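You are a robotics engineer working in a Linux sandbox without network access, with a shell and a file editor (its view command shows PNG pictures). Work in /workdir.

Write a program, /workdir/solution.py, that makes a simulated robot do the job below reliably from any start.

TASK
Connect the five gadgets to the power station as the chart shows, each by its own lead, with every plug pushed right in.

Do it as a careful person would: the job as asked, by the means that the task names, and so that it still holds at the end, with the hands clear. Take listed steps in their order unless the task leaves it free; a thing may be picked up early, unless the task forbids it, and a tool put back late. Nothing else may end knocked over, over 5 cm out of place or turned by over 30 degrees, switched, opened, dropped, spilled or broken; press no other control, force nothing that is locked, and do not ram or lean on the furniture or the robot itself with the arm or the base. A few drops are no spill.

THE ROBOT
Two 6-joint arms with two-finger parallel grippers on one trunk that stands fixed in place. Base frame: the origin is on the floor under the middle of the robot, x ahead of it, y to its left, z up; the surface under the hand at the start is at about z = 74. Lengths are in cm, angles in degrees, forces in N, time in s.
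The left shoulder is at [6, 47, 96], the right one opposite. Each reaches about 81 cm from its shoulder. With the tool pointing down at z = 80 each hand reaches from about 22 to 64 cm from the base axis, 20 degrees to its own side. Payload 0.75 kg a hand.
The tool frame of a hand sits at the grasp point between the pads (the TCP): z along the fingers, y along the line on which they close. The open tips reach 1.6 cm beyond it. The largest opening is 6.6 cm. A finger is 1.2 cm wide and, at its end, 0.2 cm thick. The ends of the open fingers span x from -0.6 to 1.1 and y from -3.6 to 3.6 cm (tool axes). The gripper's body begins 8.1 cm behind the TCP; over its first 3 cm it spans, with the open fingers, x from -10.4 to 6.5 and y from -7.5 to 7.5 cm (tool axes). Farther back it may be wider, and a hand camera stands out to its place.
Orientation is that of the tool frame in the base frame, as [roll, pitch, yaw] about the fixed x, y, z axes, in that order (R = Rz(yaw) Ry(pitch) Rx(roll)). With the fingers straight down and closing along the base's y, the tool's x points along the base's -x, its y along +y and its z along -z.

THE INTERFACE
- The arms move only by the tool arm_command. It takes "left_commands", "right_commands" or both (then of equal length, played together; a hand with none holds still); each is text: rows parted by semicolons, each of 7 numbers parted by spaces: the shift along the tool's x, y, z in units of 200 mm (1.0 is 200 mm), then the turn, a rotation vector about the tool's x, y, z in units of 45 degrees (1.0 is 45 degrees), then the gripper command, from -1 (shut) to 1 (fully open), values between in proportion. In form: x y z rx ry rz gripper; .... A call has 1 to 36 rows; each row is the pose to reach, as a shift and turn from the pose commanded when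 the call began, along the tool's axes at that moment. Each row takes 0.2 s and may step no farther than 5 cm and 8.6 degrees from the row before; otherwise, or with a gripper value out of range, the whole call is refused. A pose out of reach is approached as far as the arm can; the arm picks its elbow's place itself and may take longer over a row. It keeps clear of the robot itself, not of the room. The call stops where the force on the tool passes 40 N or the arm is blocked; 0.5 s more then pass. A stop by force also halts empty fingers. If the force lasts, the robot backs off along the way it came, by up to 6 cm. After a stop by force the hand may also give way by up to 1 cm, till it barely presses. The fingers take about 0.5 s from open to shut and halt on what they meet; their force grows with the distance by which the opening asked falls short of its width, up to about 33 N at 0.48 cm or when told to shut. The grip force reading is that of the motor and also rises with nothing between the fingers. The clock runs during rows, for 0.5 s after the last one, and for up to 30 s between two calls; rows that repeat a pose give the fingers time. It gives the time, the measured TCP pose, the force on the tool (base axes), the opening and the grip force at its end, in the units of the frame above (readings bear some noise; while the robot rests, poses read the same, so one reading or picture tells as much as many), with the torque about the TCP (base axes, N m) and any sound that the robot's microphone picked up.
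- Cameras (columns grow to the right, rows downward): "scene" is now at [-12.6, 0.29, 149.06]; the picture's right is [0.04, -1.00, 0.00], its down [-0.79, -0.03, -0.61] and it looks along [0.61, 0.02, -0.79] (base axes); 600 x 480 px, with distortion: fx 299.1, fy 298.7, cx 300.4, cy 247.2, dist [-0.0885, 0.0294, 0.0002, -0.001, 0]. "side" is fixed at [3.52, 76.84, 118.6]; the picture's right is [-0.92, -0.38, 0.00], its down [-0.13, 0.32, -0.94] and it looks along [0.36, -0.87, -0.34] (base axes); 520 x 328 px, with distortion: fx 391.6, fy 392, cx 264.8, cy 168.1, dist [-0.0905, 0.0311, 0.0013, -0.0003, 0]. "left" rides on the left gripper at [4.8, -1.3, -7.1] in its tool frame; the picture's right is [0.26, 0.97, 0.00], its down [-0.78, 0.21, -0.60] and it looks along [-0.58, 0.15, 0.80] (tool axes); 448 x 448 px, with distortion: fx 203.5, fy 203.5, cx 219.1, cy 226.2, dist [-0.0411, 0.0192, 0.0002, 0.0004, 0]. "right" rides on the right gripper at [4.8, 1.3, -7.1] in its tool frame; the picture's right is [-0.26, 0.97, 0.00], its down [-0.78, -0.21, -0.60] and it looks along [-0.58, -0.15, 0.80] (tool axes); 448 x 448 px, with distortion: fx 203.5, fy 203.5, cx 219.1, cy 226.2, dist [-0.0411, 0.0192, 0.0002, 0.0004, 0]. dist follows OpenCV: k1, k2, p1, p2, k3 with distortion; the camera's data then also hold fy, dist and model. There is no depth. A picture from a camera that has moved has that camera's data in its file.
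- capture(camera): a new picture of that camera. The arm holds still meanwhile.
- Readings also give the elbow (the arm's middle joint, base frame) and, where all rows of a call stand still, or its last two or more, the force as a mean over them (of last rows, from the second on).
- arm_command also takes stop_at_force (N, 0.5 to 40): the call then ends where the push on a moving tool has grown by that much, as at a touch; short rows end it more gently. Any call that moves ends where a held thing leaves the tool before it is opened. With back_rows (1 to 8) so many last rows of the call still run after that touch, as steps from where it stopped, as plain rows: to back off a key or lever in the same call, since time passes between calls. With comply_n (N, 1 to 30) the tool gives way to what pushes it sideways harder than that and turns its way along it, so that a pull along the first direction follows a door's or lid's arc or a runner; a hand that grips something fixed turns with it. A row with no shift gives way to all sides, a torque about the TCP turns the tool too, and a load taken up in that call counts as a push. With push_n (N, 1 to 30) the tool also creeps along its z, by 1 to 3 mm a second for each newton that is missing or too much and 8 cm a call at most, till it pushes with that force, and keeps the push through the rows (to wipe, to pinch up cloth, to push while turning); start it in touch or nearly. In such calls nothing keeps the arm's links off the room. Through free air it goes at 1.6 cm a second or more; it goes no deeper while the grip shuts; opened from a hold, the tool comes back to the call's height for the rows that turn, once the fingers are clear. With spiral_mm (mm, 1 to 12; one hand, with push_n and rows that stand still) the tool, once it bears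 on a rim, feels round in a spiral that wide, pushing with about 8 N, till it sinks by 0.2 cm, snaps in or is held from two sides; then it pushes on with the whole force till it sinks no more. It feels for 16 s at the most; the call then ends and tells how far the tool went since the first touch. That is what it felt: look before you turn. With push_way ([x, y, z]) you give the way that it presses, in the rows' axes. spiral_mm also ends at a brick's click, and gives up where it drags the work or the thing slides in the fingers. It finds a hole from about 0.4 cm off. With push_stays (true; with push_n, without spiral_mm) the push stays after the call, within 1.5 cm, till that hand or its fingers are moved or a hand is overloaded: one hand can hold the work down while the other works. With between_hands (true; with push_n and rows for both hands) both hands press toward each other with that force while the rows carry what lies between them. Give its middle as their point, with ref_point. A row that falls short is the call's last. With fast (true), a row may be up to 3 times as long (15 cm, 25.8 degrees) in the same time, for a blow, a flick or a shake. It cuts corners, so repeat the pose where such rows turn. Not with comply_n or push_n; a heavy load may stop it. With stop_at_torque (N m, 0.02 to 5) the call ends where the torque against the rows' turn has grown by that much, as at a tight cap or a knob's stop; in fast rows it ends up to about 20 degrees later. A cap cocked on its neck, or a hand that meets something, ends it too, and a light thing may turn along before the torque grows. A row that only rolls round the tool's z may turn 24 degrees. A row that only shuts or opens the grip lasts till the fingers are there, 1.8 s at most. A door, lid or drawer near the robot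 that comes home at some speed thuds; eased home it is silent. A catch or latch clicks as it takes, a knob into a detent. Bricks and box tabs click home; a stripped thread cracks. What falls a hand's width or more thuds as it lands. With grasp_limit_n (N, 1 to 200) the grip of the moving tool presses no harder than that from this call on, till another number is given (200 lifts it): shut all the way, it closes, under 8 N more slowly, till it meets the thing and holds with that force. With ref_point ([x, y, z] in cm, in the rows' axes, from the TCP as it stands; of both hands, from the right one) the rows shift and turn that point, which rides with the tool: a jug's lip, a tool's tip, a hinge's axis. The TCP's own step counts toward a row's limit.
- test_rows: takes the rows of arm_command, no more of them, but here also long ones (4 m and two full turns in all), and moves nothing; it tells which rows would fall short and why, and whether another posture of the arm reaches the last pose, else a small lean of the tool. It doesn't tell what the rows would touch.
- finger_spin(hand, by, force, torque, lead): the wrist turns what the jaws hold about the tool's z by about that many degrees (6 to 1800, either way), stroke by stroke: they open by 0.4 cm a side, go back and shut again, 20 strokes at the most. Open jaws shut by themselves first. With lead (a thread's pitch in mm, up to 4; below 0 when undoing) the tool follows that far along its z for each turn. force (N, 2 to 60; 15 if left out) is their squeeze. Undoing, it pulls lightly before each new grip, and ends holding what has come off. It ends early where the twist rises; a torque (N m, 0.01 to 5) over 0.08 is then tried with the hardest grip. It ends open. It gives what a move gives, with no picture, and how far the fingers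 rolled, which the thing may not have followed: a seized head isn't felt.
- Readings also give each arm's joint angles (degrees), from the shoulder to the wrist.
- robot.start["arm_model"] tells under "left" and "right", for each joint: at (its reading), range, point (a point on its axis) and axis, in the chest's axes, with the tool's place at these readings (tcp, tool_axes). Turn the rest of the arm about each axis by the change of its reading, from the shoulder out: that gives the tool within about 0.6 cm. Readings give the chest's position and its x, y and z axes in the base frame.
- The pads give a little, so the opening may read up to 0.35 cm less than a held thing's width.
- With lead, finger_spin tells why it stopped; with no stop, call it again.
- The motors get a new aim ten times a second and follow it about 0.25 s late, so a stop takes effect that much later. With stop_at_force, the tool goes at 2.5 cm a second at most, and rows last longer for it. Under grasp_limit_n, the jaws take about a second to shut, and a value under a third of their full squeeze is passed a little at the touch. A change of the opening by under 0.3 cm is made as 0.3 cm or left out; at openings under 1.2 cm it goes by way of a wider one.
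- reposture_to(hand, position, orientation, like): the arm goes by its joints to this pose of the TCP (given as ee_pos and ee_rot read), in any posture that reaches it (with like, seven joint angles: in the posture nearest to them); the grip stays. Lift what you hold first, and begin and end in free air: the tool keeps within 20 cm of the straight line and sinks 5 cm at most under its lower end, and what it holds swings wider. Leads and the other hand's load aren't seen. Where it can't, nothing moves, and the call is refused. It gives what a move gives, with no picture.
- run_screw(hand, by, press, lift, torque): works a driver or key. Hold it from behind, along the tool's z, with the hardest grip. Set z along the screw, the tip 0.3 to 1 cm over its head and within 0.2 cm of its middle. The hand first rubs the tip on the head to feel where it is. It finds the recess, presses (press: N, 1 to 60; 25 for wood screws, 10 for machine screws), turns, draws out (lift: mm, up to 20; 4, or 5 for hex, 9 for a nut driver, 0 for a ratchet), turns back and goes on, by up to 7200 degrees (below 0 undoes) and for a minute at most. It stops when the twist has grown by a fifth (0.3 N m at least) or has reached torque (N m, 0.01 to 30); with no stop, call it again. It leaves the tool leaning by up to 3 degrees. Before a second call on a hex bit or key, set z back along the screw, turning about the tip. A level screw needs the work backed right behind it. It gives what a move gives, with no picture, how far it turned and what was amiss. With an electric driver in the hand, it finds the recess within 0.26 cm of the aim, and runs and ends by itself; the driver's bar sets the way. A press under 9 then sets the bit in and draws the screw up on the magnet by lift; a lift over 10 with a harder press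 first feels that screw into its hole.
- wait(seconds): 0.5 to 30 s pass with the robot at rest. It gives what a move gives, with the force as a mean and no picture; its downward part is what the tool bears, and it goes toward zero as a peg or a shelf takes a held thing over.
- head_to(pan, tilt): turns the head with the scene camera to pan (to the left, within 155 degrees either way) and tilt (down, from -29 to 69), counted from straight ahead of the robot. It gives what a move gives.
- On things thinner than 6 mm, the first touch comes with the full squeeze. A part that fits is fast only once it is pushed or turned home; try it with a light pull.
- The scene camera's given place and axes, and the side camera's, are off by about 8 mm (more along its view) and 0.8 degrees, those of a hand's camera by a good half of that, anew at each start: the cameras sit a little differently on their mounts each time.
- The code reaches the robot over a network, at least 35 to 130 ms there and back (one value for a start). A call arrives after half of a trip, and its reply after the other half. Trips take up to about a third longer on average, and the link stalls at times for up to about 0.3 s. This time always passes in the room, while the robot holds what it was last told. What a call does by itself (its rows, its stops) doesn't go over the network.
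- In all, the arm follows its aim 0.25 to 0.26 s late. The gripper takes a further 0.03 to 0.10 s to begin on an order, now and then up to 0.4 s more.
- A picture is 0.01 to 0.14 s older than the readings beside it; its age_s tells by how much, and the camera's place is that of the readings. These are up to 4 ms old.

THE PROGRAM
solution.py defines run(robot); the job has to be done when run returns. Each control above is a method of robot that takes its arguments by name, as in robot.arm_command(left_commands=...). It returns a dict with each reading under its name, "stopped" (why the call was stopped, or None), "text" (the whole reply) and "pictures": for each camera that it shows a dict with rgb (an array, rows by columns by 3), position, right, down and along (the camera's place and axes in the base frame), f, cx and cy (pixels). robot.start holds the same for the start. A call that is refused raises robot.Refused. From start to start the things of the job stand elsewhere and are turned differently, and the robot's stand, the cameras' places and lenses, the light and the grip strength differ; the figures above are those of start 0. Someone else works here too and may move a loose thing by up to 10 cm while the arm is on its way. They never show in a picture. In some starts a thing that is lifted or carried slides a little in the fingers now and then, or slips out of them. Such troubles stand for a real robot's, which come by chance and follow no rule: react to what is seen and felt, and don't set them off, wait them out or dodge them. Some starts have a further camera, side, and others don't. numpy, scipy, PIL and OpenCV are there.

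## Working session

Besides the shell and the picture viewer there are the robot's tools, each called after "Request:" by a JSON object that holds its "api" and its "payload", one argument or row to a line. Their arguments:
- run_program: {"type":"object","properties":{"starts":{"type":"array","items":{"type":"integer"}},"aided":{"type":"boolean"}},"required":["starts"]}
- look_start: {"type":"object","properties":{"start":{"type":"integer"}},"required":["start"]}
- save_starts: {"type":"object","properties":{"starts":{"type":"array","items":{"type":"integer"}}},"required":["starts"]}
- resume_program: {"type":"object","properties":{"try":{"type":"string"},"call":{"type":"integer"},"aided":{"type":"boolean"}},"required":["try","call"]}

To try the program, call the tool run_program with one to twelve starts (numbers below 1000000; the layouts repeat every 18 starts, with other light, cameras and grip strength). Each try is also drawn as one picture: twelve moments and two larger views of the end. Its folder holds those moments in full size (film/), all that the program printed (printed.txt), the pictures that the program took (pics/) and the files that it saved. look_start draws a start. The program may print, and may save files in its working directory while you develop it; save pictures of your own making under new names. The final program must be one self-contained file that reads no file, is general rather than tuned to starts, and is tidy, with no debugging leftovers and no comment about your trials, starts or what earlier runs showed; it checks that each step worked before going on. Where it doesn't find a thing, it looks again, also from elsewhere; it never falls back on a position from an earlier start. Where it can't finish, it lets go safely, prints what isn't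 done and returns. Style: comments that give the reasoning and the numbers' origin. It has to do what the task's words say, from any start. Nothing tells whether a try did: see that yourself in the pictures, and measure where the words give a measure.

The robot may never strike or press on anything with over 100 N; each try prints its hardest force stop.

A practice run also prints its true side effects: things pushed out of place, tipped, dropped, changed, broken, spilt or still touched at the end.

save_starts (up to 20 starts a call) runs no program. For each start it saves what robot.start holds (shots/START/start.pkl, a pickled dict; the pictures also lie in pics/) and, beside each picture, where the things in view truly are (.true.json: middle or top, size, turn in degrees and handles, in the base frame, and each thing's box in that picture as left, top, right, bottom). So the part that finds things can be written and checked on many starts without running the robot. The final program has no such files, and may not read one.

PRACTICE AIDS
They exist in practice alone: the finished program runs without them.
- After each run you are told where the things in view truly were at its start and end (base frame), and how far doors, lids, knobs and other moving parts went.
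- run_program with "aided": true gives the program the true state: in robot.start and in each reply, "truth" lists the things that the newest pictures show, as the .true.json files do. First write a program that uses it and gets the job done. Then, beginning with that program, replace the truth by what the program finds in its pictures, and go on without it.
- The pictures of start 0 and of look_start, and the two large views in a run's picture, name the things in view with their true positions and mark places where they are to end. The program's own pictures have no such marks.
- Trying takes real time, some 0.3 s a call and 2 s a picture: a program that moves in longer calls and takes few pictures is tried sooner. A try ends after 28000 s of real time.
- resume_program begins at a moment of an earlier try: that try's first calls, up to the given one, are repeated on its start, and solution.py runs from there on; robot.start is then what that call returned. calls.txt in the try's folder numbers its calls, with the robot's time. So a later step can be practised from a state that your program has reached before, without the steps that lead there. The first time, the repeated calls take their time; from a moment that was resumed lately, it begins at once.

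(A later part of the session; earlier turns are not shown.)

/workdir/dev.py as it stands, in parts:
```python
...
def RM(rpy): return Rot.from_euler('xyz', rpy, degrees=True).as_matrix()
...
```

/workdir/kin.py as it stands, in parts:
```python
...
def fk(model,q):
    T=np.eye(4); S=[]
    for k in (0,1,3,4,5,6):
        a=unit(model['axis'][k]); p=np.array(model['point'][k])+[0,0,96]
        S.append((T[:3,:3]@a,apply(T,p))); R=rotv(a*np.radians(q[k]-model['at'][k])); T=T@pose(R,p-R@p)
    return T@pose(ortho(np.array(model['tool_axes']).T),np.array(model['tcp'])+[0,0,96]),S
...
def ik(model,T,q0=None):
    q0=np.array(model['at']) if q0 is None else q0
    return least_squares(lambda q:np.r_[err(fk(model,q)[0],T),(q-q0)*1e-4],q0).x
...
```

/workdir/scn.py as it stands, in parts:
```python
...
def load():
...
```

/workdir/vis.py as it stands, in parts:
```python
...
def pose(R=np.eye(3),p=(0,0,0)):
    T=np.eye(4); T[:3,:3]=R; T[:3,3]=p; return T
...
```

```bash
cd /workdir; cat > dyn.py <<'EOF'
from kin import *
from dev import RM
import glob,sys
m,rec=pickle.load(open(sorted(glob.glob('runs/*/rec.pkl'))[-1],'rb'))
rows=[]
for tag,T,o in rec:
    qr=np.array(o['left_joint angles']); Tm=pose(RM(o['left_ee_rot']),o['left_ee_pos'])
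    qc=ik(m,T,qr); q=ik(m,Tm,qr); Tf,S=fk(m,q)
    tau=np.array([a@(np.cross(Tf[:3,3]-p,o['left_wrist_force'])/100+o['left_torque']) for a,p in S])
    rows.append((tag,np.delete(qc,2),np.delete(q,2),np.delete(qr,2),tau,o['time']))
for r in rows[:4]: print(r[0],r[5],r[1]-r[2],r[3]-r[2],r[4])
for k,j in enumerate((0,1,3,4,5,6)):
    R=[r for r in rows if r[0]==f'j{j}']
    print(j,'cmd',np.array([r[1][k]-rows[0][1][k] for r in R]).round(2).tolist()); print('  q  ',np.array([r[2][k]-rows[0][1][k] for r in R]).round(2).tolist()); print('  tau',np.array([r[4][k] for r in R]).round(2).tolist())
    e=np.array([r[1][k]-r[2][k] for r in rows]); t=np.array([r[4][k] for r in rows]); c=np.polyfit(np.radians(e),t,1); print('  Kp',c,np.std(t-np.polyval(c,np.radians(e))))
for r in rows[-27::2]: print(r[1]-r[2],r[4])
EOF
python3 dyn.py
```

```text
start 5.4 [-0.15  0.66  0.3  -0.33 -0.02  0.24] [ 0.01  0.03 -0.07  0.08  0.09 -0.04] [ 0.7  -2.91 -2.64 -0.13 -0.63  0.05]
hold 8.2 [-0.12  0.61  0.22 -0.37 -0.03  0.26] [-0.06 -0.02 -0.05  0.04  0.09 -0.03] [ 0.31 -2.36 -2.1  -0.13 -0.43  0.03]
hold 10.9 [-0.11  0.53  0.19 -0.41 -0.05  0.27] [-0.04  0.01  0.02 -0.1  -0.04 -0.02] [-0.07 -1.83 -1.11 -0.12  0.04  0.03]
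hold 13.7 [-0.1   0.49  0.11 -0.34 -0.    0.3 ] [-0.03 -0.04 -0.05 -0.03  0.01  0.02] [-0.41 -1.7  -0.82 -0.19  0.21  0.03]
0 cmd [0.15, 0.3, 0.45, 0.6, 0.75, 0.9, 1.05, 0.9, 0.75, 0.6, 0.45, 0.3, 0.15, 0.0, -0.15, -0.3, -0.45, -0.6, -0.75, -0.6, -0.45, -0.3, -0.15, 0.0]
  q   [0.11, 0.18, 0.31, 0.45, 0.61, 0.74, 0.86, 0.87, 0.8, 0.72, 0.46, 0.28, 0.17, -0.04, -0.22, -0.26, -0.46, -0.43, -0.56, -0.56, -0.52, -0.35, -0.15, -0.06]
  tau [-0.5, -1.29, -1.17, -0.83, -0.87, -0.52, -0.92, -0.95, -0.55, -0.53, 0.01, -0.03, 0.01, -0.12, 0.46, 0.32, 0.6, -0.35, 0.2, -0.2, -0.91, 0.53, 0.38, 0.19]
  Kp [16.43 -0.06] 0.4875155805184241
1 cmd [0.15, 0.3, 0.45, 0.6, 0.75, 0.9, 1.05, 0.9, 0.75, 0.6, 0.45, 0.3, 0.15, 0.0, -0.15, -0.3, -0.45, -0.6, -0.75, -0.6, -0.45, -0.3, -0.15, 0.0]
  q   [-0.11, -0.12, -0.13, -0.1, 0.15, 0.19, 0.23, 0.24, 0.24, 0.2, 0.23, 0.21, 0.22, 0.24, 0.25, 0.31, 0.29, 0.28, 0.21, 0.22, 0.2, 0.17, 0.13, 0.18]
  tau [-2.01, -1.41, -2.2, -2.69, 0.19, -0.3, -2.42, -3.03, -1.36, -0.23, 0.9, -0.06, 1.1, 0.79, 2.61, 0.44, 3.23, 0.61, 1.99, 0.95, 1.71, 1.59, -0.61, 0.08]
  Kp [-30.17  -0.02] 1.3514760645105448
3 cmd [0.15, 0.3, 0.45, 0.6, 0.75, 0.9, 1.05, 0.9, 0.75, 0.6, 0.45, 0.3, 0.15, -0.0, -0.15, -0.3, -0.45, -0.6, -0.75, -0.6, -0.45, -0.3, -0.15, -0.0]
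  q   [-0.38, -0.32, -0.36, -0.17, 0.49, 0.49, 0.45, 0.49, 0.46, 0.63, 0.6, 0.26, 0.08, -0.04, -0.3, -0.57, -0.65, -0.67, -0.78, -0.72, -0.78, -0.58, -0.65, -0.56]
  tau [-1.61, -0.93, -3.63, -4.14, -4.29, -0.77, -2.34, -2.22, 1.08, 3.74, 5.44, 5.45, 4.59, 5.46, 5.68, 5.18, 2.93, 4.05, 2.07, -0.01, -2.05, -2.61, -4.0, -4.05]
  Kp [-372.02    1.65] 2.2743901096052426
4 cmd [0.3, 0.6, 0.9, 1.2, 1.5, 1.8, 2.1, 1.8, 1.5, 1.2, 0.9, 0.6, 0.3, 0.0, -0.3, -0.6, -0.9, -1.2, -1.5, -1.2, -0.9, -0.6, -0.3, 0.0]
  q   [0.34, 0.61, 0.69, 1.11, 1.48, 1.79, 2.11, 2.32, 1.65, 1.64, 1.6, 0.93, 0.94, 0.26, 0.22, -0.39, -0.4, -0.4, -0.96, -1.09, -0.53, -0.53, -0.11, 0.17]
  tau [-0.34, -0.28, -0.43, -0.1, -0.26, -0.37, 0.01, 0.16, -0.24, 0.14, 0.3, 0.14, 0.03, -0.11, 0.1, -0.15, -0.08, 0.07, -0.13, -0.02, 0.23, -0.24, 0.02, 0.09]
  Kp [0.82 0.04] 0.26060277327009446
5 cmd [0.3, 0.6, 0.9, 1.2, 1.5, 1.8, 2.1, 1.8, 1.5, 1.2, 0.9, 0.6, 0.3, 0.0, -0.3, -0.6, -0.9, -1.2, -1.5, -1.2, -0.9, -0.6, -0.3, 0.0]
  q   [0.23, 0.51, 0.61, 1.41, 1.41, 1.74, 1.76, 1.76, 1.91, 1.93, 1.47, 1.4, 0.24, 0.22, 0.32, -0.32, -0.33, -0.65, -0.73, -0.65, -0.63, -0.61, -0.56, 0.31]
  tau [-1.29, -0.57, -0.39, 0.84, -0.45, 0.69, -0.25, -0.24, 0.91, 1.65, 0.65, 2.73, -2.1, 0.75, 1.59, 0.05, 1.29, 0.67, 2.06, 0.01, 0.99, 0.37, -1.35, 1.13]
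  Kp [-121.23   -0.19] 1.4395701915538732
6 cmd [0.3, 0.6, 0.9, 1.2, 1.5, 1.8, 2.1, 1.8, 1.5, 1.2, 0.9, 0.6, 0.3, -0.0, -0.3, -0.6, -0.9, -1.2, -1.5, -1.2, -0.9, -0.6, -0.3, -0.0]
  q   [-0.24, 0.31, 0.76, 0.76, 1.33, 1.4, 1.86, 1.86, 1.79, 1.79, 0.99, 1.0, 0.92, -0.27, -0.24, -0.24, -0.54, -0.89, -1.07, -1.03, -1.03, -0.51, -0.55, -0.51]
  tau [-0.08, -0.01, 0.02, 0.05, 0.02, 0.04, 0.02, 0.04, 0.1, 0.1, 0.11, 0.06, 0.12, 0.04, 0.13, 0.12, 0.09, 0.12, 0.09, 0.08, 0.12, 0.03, -0.0, -0.08]
  Kp [-3.94  0.02] 0.04826165299015652
[-0.14 -0.02 -0.1  -0.23 -0.42  0.36] [-0.21  2.58  5.36  0.54  2.52 -0.06]
[-0.28  0.18 -0.38 -0.22 -0.33  0.1 ] [0.02 1.37 3.68 0.47 2.14 0.02]
[-0.23  0.35 -0.57 -0.1  -0.26  0.07] [-0.18  2.25  5.3   0.52  2.98 -0.06]
[-0.19  0.5  -0.52 -0.13 -0.25  0.08] [-0.37  1.95  5.35  0.49  3.04 -0.04]
[-0.16  0.67 -0.48 -0.21 -0.15  0.13] [-0.43  1.99  5.98  0.57  3.39 -0.02]
[-0.24  0.63 -0.51 -0.18 -0.1   0.01] [-0.4   1.94  6.4   0.67  3.7   0.02]
[-0.13  0.5  -0.25 -0.23  0.02  0.19] [-0.45  0.59  3.03  0.2   1.81 -0.02]
[-0.02  0.27  0.15 -0.3  -0.1   0.38] [-0.15 -1.14 -0.42 -0.15  0.02 -0.04]
[ 0.04  0.1   0.49 -0.35 -0.24  0.51] [-0.26 -1.09 -1.56 -0.22 -0.81  0.04]
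[ 0.04 -0.1   0.56 -0.5  -0.29  0.57] [ 0.41 -1.91 -4.13 -0.3  -2.13  0.04]
[-0.01 -0.35  0.68 -0.42 -0.49  0.44] [ 0.16 -1.49 -4.18 -0.44 -2.25 -0.02]
[ 0.05 -0.53  0.8  -0.38 -0.48  0.55] [ 0.29 -1.22 -3.77 -0.28 -2.01  0.03]
[ 0.12 -0.72  0.89 -0.43 -0.49  0.62] [ 0.14 -0.67 -2.22 -0.18 -1.21  0.01]
[ 0.16 -0.88  1.   -0.5  -0.57  0.69] [ 0.44 -1.21 -4.42 -0.36 -2.56  0.03]
```

```bash
cd /workdir; ls; cat dev.py; cat dev2.py; cat solution.py
```

```text
__pycache__
ba.py
chart.py
dev.py
dev2.py
dyn.py
fing.py
fing2.py
fing3.py
gt.py
kin.py
kin2.py
pics
rect.py
runs
scn.py
shots
solution.py
start0
tmp
tools.py
vis.py
import numpy as np, time, pickle, os
from scipy.spatial.transform import Rotation as Rot
np.set_printoptions(precision=2,suppress=True,linewidth=160)
def RM(rpy): return Rot.from_euler('xyz', rpy, degrees=True).as_matrix()
DOWN = np.diag([-1.,1.,-1.])
def tilt(a, yaw=0, roll=0):
    return Rot.from_euler('z', yaw, degrees=True).as_matrix() @Rot.from_euler('x', roll, degrees=True).as_matrix() @ Rot.from_euler('y', -a, degrees=True).as_matrix() @ DOWN
LOG=[]; LAST={}
def cap(robot,c,tag=''):
    o=robot.capture(camera=c); LOG.append((c,tag,{**LAST,**o})); return o
def truth(o,name):
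    for x in o.get('truth',[]):
        if x['name']==name: return x
def save(): pickle.dump(LOG,open('log.pkl','wb'))
class Arm:
    def __init__(s, robot, h):
        s.r=robot; s.h=h; s.o=robot.start
        s.sync(); s.g=s.o[h+'_finger_gap']/3.3-1
    def sync(s):
        s.p=s.mp; s.R=s.mR
    @property
    def mp(s): return np.array(s.o[s.h+'_ee_pos'])
    @property
    def mR(s): return RM(s.o[s.h+'_ee_rot'])
    def go(s,p=None,R=None,g=None,step=3.,hold=1,quiet=False,**kw):
        p=s.p if p is None else np.array(p,float)
        R=s.R if R is None else R; g=s.g if g is None else g
        g=float(np.clip(g,-1,1))
        d=s.R.T@(p-s.p); w=Rot.from_matrix(s.R.T@R).as_rotvec(degrees=True)
        n=max(1,int(np.ceil(max(np.linalg.norm(d)/step,np.linalg.norm(w)/7))))
        rows=[np.r_[d*min(1,(i+1)/n)/20,w*min(1,(i+1)/n)/45,g] for i in range(n+hold)]
        o=s.r.arm_command(**{s.h+'_commands':';'.join(' '.join('%.5f'%v for v in r) for r in rows)},**kw)
        LAST.update(o); s.o=o; s.p=p; s.R=R; s.g=g
        if o['stopped'] and 'now the measured' in o['stopped']: s.sync()
        if not quiet:
            print(s.h,'go',p,'->',o[s.h+'_ee_pos'],o[s.h+'_ee_rot'],'F',o[s.h+'_wrist_force'],o[s.h+'_finger_gap'],o[s.h+'_grip_force'],o['stopped'] or '')
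            for l in o['text'].split('\n'):
                if not l.startswith(('time','left','right','chest','head')): print('     TXT',l)
        return o
    def settle(s,p,R,n=4,tol=0.05):
        p=np.array(p,float)
        s.go(p,R,quiet=True)
        for i in range(n):
            e=p-s.mp; w=Rot.from_matrix(R@s.mR.T).as_rotvec()
            if np.linalg.norm(e)<tol: break
            s.go(s.p+e,Rot.from_rotvec(w).as_matrix()@s.R,quiet=True)
        print(s.h,'settle',p,'->',s.mp,s.o[s.h+'_ee_rot'],'cmd',s.p,i)
from dev import *
from vis import pose,inv,apply,rotv,unit,ortho
from kin import fk,ik,err
OFFS={'left':[1.13,0.2,-0.23,-3.53,-0.82,-1.13,-0.36,-0.42,-0.5],'right':[0.99,0.43,-0.36,-3.71,1.93,-1.82,0.26,0.45,-0.47]}
class TA(Arm):
    def corr(s,T):
        m=s.r.start['arm_model'][s.h]; x=np.array(OFFS[s.h]); q=ik(m,T,np.array(s.o[s.h+'_joint angles']))
        return pose(p=x[6:])@fk(m,q+np.insert(x[:6],2,0))[0]@inv(fk(m,q)[0])
    def true(s):
        T=pose(s.mR,s.mp); return s.corr(T)@T
    def toread(s,T):
        X=T
        for i in range(2): X=inv(s.corr(X))@T
        return X
    def tgo(s,p,R,n=0,**kw):
        X=s.toread(pose(R,p)); s.go(X[:3,3],X[:3,:3],quiet=True,**kw)
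        for i in range(n): s.nudge(p,R)
    def nudge(s,p,R,gain=1,**kw):
        T=s.true(); w=Rot.from_matrix(R@T[:3,:3].T).as_rotvec()
        s.go(s.p+gain*(np.array(p)-T[:3,3]),rotv(w*gain)@s.R,quiet=True,**kw)
    def grab(s,c,yaw=0,t=20,gap=3.2):
        R=tilt(t,yaw); c=np.array([c[0],c[1],74.9])
        tip=lambda h:c+[0,0,h]-R@[0,0,1.6]
        s.tgo(tip(5),R,g=gap/3.3-1); s.tgo(tip(1.6),R,1); s.nudge(tip(0.8),R); s.nudge(tip(0.15),R); s.nudge(tip(0.15),R)
        print('grab err',err(s.true(),pose(R,tip(0.15))))
        s.go(g=-1,hold=2); s.go(s.p+[0,0,4],quiet=True)
def pl(robot,name,c='scene',say=''):
    x=truth(cap(robot,c),name)
    if say is not None and x: print(say,name,x['centre'],x['yaw'],x['tilt'],x['foot_top_z'])
    return x
import sys; sys.path.insert(0,'/workdir')
from dev2 import *
def run(robot):
    L=TA(robot,'left'); R=TA(robot,'right')
    R.go([28,-40,98],tilt(0),quiet=True)
    rec=[]
    def go(T,tag,hold=0):
        o=L.go(T[:3,3],T[:3,:3],quiet=True,hold=hold); rec.append((tag,T.copy(),{k:v for k,v in o.items() if k.startswith(('left','time'))}))
    m=robot.start['arm_model']['left']
    T0=pose(tilt(20),[40,8,84]); go(T0,'start',2)
    for i in range(3): go(T0,'hold',10)
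    q0=ik(m,T0)
    for j in (0,1,3,4,5,6):
        q=q0.copy(); st=0.15 if j<4 else 0.3
        for d in [1]*7+[-1]*12+[1]*5:
            q[j]+=d*st; go(fk(m,q)[0],f'j{j}')
    for d in [0.1]*12+[-0.1]*15:
        T0[0,3]+=d; go(T0,'x')
    pickle.dump((m,rec),open('rec.pkl','wb'))
```

```bash
cd /workdir; cat vis.py; cat kin.py; cat kin2.py
```

```text
import numpy as np, cv2, itertools
from scipy.spatial.transform import Rotation as Rot
np.set_printoptions(precision=2,suppress=True,linewidth=170)
def unit(v):
    v=np.asarray(v,float); return v/np.maximum(np.linalg.norm(v,axis=-1,keepdims=True),1e-9)
def rotv(w): return Rot.from_rotvec(w).as_matrix()
def pose(R=np.eye(3),p=(0,0,0)):
    T=np.eye(4); T[:3,:3]=R; T[:3,3]=p; return T
def inv(T): return pose(T[:3,:3].T,-T[:3,:3].T@T[:3,3])
def apply(T,P): return np.asarray(P,float)@T[:3,:3].T+T[:3,3]
def ortho(R):
    u,s,v=np.linalg.svd(R); return u@v
def sample(img,uv):
    uv=np.asarray(uv,np.float32); sh=uv.shape[:-1]; n=uv.size//2
    m=np.zeros((-(-n//1024)*1024,2),np.float32); m[:n]=uv.reshape(-1,2)
    o=cv2.remap(img,m.reshape(-1,1024,2),None,cv2.INTER_LINEAR,borderMode=cv2.BORDER_REPLICATE)
    return o.reshape((-1,)+img.shape[2:])[:n].reshape(sh+img.shape[2:])
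class View:
    def __init__(s,p):
        s.rgb=np.asarray(p['rgb']); s.h,s.w=s.rgb.shape[:2]
        s.f=np.array([p['f'],p.get('fy',p['f'])]); s.c=np.array([p['cx'],p['cy']]); s.dist=np.array(p.get('dist',np.zeros(5)),float)
        s.given=pose(ortho(np.array([p['right'],p['down'],p['along']],float).T),p['position'])
        s.log=np.log(cv2.GaussianBlur(s.rgb.astype(np.float32),(0,0),0.7)+20)
    def project(s,P):
        z=np.maximum(P[...,2],0.5); x=np.clip(P[...,0]/z,-3,3); y=np.clip(P[...,1]/z,-3,3)
        k1,k2,p1,p2,k3=s.dist; r2=x*x+y*y; d=1+r2*(k1+r2*(k2+r2*k3))
        return np.stack([x*d+2*p1*x*y+p2*(r2+2*x*x),y*d+p1*(r2+2*y*y)+2*p2*x*y],-1)*s.f+s.c
    def rays(s,uv):
        K=np.array([[s.f[0],0,s.c[0]],[0,s.f[1],s.c[1]],[0,0,1]])
        xy=cv2.undistortPoints(np.asarray(uv,float).reshape(-1,1,2),K,s.dist).reshape(-1,2)
        return np.c_[xy,np.ones(len(xy))]
    def inside(s,uv,m=3): return (uv[...,0]>m)&(uv[...,1]>m)&(uv[...,0]<s.w-1-m)&(uv[...,1]<s.h-1-m)
    def normals(s,P,T,I):
        uv=s.project(P); t=unit(s.project(P+0.02*T)-uv); n=np.stack([-t[:,1],t[:,0]],1)
        return uv,n*np.sign(np.sum(n*(s.project(P+0.02*I)-uv),1))[:,None]
    def search(s,uv,n,W,r):
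        d=np.arange(-r-1.5,r+1.6,0.5)
        prof=np.einsum('nkc,nc->nk',sample(s.log,uv[:,None]+d[None,:,None]*n[:,None]),W)
        g=prof[:,4:]-prof[:,:-4]; d=d[2:-2]
        k=1+np.argmax((g*(1-0.4*(d/r)**2))[:,1:-1],1); i=np.arange(len(k))
        k=k+(g[i,k+1]>g[i,k])*(k<len(d)-2)-(g[i,k-1]>g[i,k])*(k>1)
        a,b,c=g[i,k-1],g[i,k],g[i,k+1]
        ok=(b>=a)&(b>=c)
        return d[k]+0.25*(a-c)/np.minimum(a-2*b+c,-1e-6)*ok, b*ok
HULLS=[np.array([[0.48,0.15,1.6],[-0.58,0.05,1.6],[0.48,0,1.6],[-2.5,0.55,-5.2],[1.55,1.9,-3.2],[1.9,0.6,-5.2]]),
       np.array([[1.55,1.9,-3.2],[1.7,2.8,-3.6],[1.9,3.4,-4.3],[2.0,3.6,-5.2],[2.2,4.6,-8.0],[1.9,0.5,-5.2],[-2.5,0.5,-5.2],[-2.5,0.9,-8.1],[1.9,0.8,-8.1]])]
def finger_mask(v,M,gap,grow=4):
    m=np.zeros((v.h,v.w),np.uint8); C=inv(M)
    for s in (1,-1):
        for H in HULLS:
            P=apply(C,(H+[0,gap/2,0])*[1,s,1]); P=(P[:,None]+(P[None]-P[:,None])[...,None,:].transpose(2,0,1,3)*np.linspace(0,1,4)[:,None,None,None]).reshape(-1,3)
            uv=P[:,:2]/np.maximum(P[:,2:],0.5); r2=np.minimum((uv**2).sum(1,keepdims=True),1.2)
            uv=uv*(1+v.dist[0]*r2+v.dist[1]*r2*r2)*v.f+v.c
            cv2.fillConvexPoly(m,cv2.convexHull(np.round(uv).astype(np.int32)),1)
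    return cv2.dilate(m,cv2.getStructuringElement(cv2.MORPH_ELLIPSE,(2*grow+1,)*2)) if grow else m
from ba import *
import scn
def extra(G):
    out=[]; x=G['station'][0]-5.5; y0=G['station'][1]; pitch,z,fw,fh,hw,hh=G['port']
    for k in range(-2,3):
        out.append((*rect([x,y0+k*pitch,z],[0,fw/2,0],[0,0,fh/2],4),LUM*.7,'frame'))
        out.append((*rect([x,y0+k*pitch,z],[0,hw/2,0],[0,0,hh/2],2),-LUM*.7,'hole'))
    z,sw,sh,d=G['sock']
    for k in ('speaker','clock','battery'): out.append((*rect([G[k][0]-G[k][2]/2,G[k][1],z],[0,sw/2,0],[0,0,sh/2],2),-LUM*.7,'slot'))
    for k in ('fan','light'):
        a=np.arange(8)*np.pi/4; r=np.c_[0*a,np.cos(a),np.sin(a)]
        out.append((list([G[k][0]-G[k][2]/2,G[k][1],z]+r*d/2),list(np.cross(r,[1,0,0])),list(-r),-LUM*.7,'jack'))
    z,w,h=G['disp']; out.append((*rect([G['clock'][0]-2.25,G['clock'][1],z],[0,w/2,0],[0,0,h/2],5),[-.6,.1,.6],'disp'))
    return out
scn.EXTRA=extra
G.update(port=[3.8,3.2,2.55,1.7,1.3,.55],sock=[2.2,.95,.35,.62],disp=[5.4,6.2,3.0])
def fk(model,q):
    T=np.eye(4); S=[]
    for k in (0,1,3,4,5,6):
        a=unit(model['axis'][k]); p=np.array(model['point'][k])+[0,0,96]
        S.append((T[:3,:3]@a,apply(T,p))); R=rotv(a*np.radians(q[k]-model['at'][k])); T=T@pose(R,p-R@p)
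    return T@pose(ortho(np.array(model['tool_axes']).T),np.array(model['tcp'])+[0,0,96]),S
def err(A,B): return np.r_[A[:3,3]-B[:3,3],np.degrees(Rot.from_matrix(A[:3,:3]@B[:3,:3].T).as_rotvec())]
def ik(model,T,q0=None):
    q0=np.array(model['at']) if q0 is None else q0
    return least_squares(lambda q:np.r_[err(fk(model,q)[0],T),(q-q0)*1e-4],q0).x
if __name__=='__main__':
    V=load(); Ts,G2=pickle.load(open('tmp/poses2.pkl','rb')); G.update(G2)
    for v,T in zip(V,Ts): v.T=refine(v,T,(4,3))[0]
    free=[(k,i) for k in 'ACB' for i in (0,1,2,3)]+[(k,i) for k in COL for i in (3,4,5) if (k,i)!=('station',3)]+[(k,i) for k in ('port','sock','disp') for i in range(len(G[k]))]
    ba(V[::2],free,(3,2,2))
    for v in V: v.T=refine(v,v.T,(3,2))[0]
    pickle.dump(([v.T for v in V],G),open('tmp/poses3.pkl','wb'))
from kin import *
V=load(); Ts,G2=pickle.load(open('tmp/poses3.pkl','rb')); G.update(G2)
for v,T in zip(V,Ts): v.T=T
for g in range(8):
    VV=V[g*20:g*20+20]; m=pickle.load(open(f'shots/{VV[0].st}/start.pkl','rb'))['arm_model'][VV[0].hand]
    Q=[ik(m,v.tool) for v in VV]; TT=[v.B@v.T@inv(v.M) for v in VV]
    E=np.array([err(t,v.tool) for t,v in zip(TT,VV)])
    def res(x,ex=False):
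        d=np.insert(x[:6],2,0); return np.array([err(t,pose(p=x[6:9])@fk(m,q+d)[0]) for t,q in zip(TT,Q)])
    o=least_squares(lambda x:np.r_[(res(x)*[5,5,5,1,1,1]).ravel(),x[:6]/3,x[6:]/.5],np.zeros(9),loss='soft_l1')
    print(VV[0].st,VV[0].hand,'mean',E.mean(0),'sd',E.std(0),'\n     offs',o.x,'res sd',res(o.x).std(0))
    if g in (0,7):
        for v,q,t,e in zip(VV,Q,TT,E): print('       ',v.tool[:3,3],np.delete(q,2).round(0),e,np.delete(ik(m,t,q)-q,2))
```

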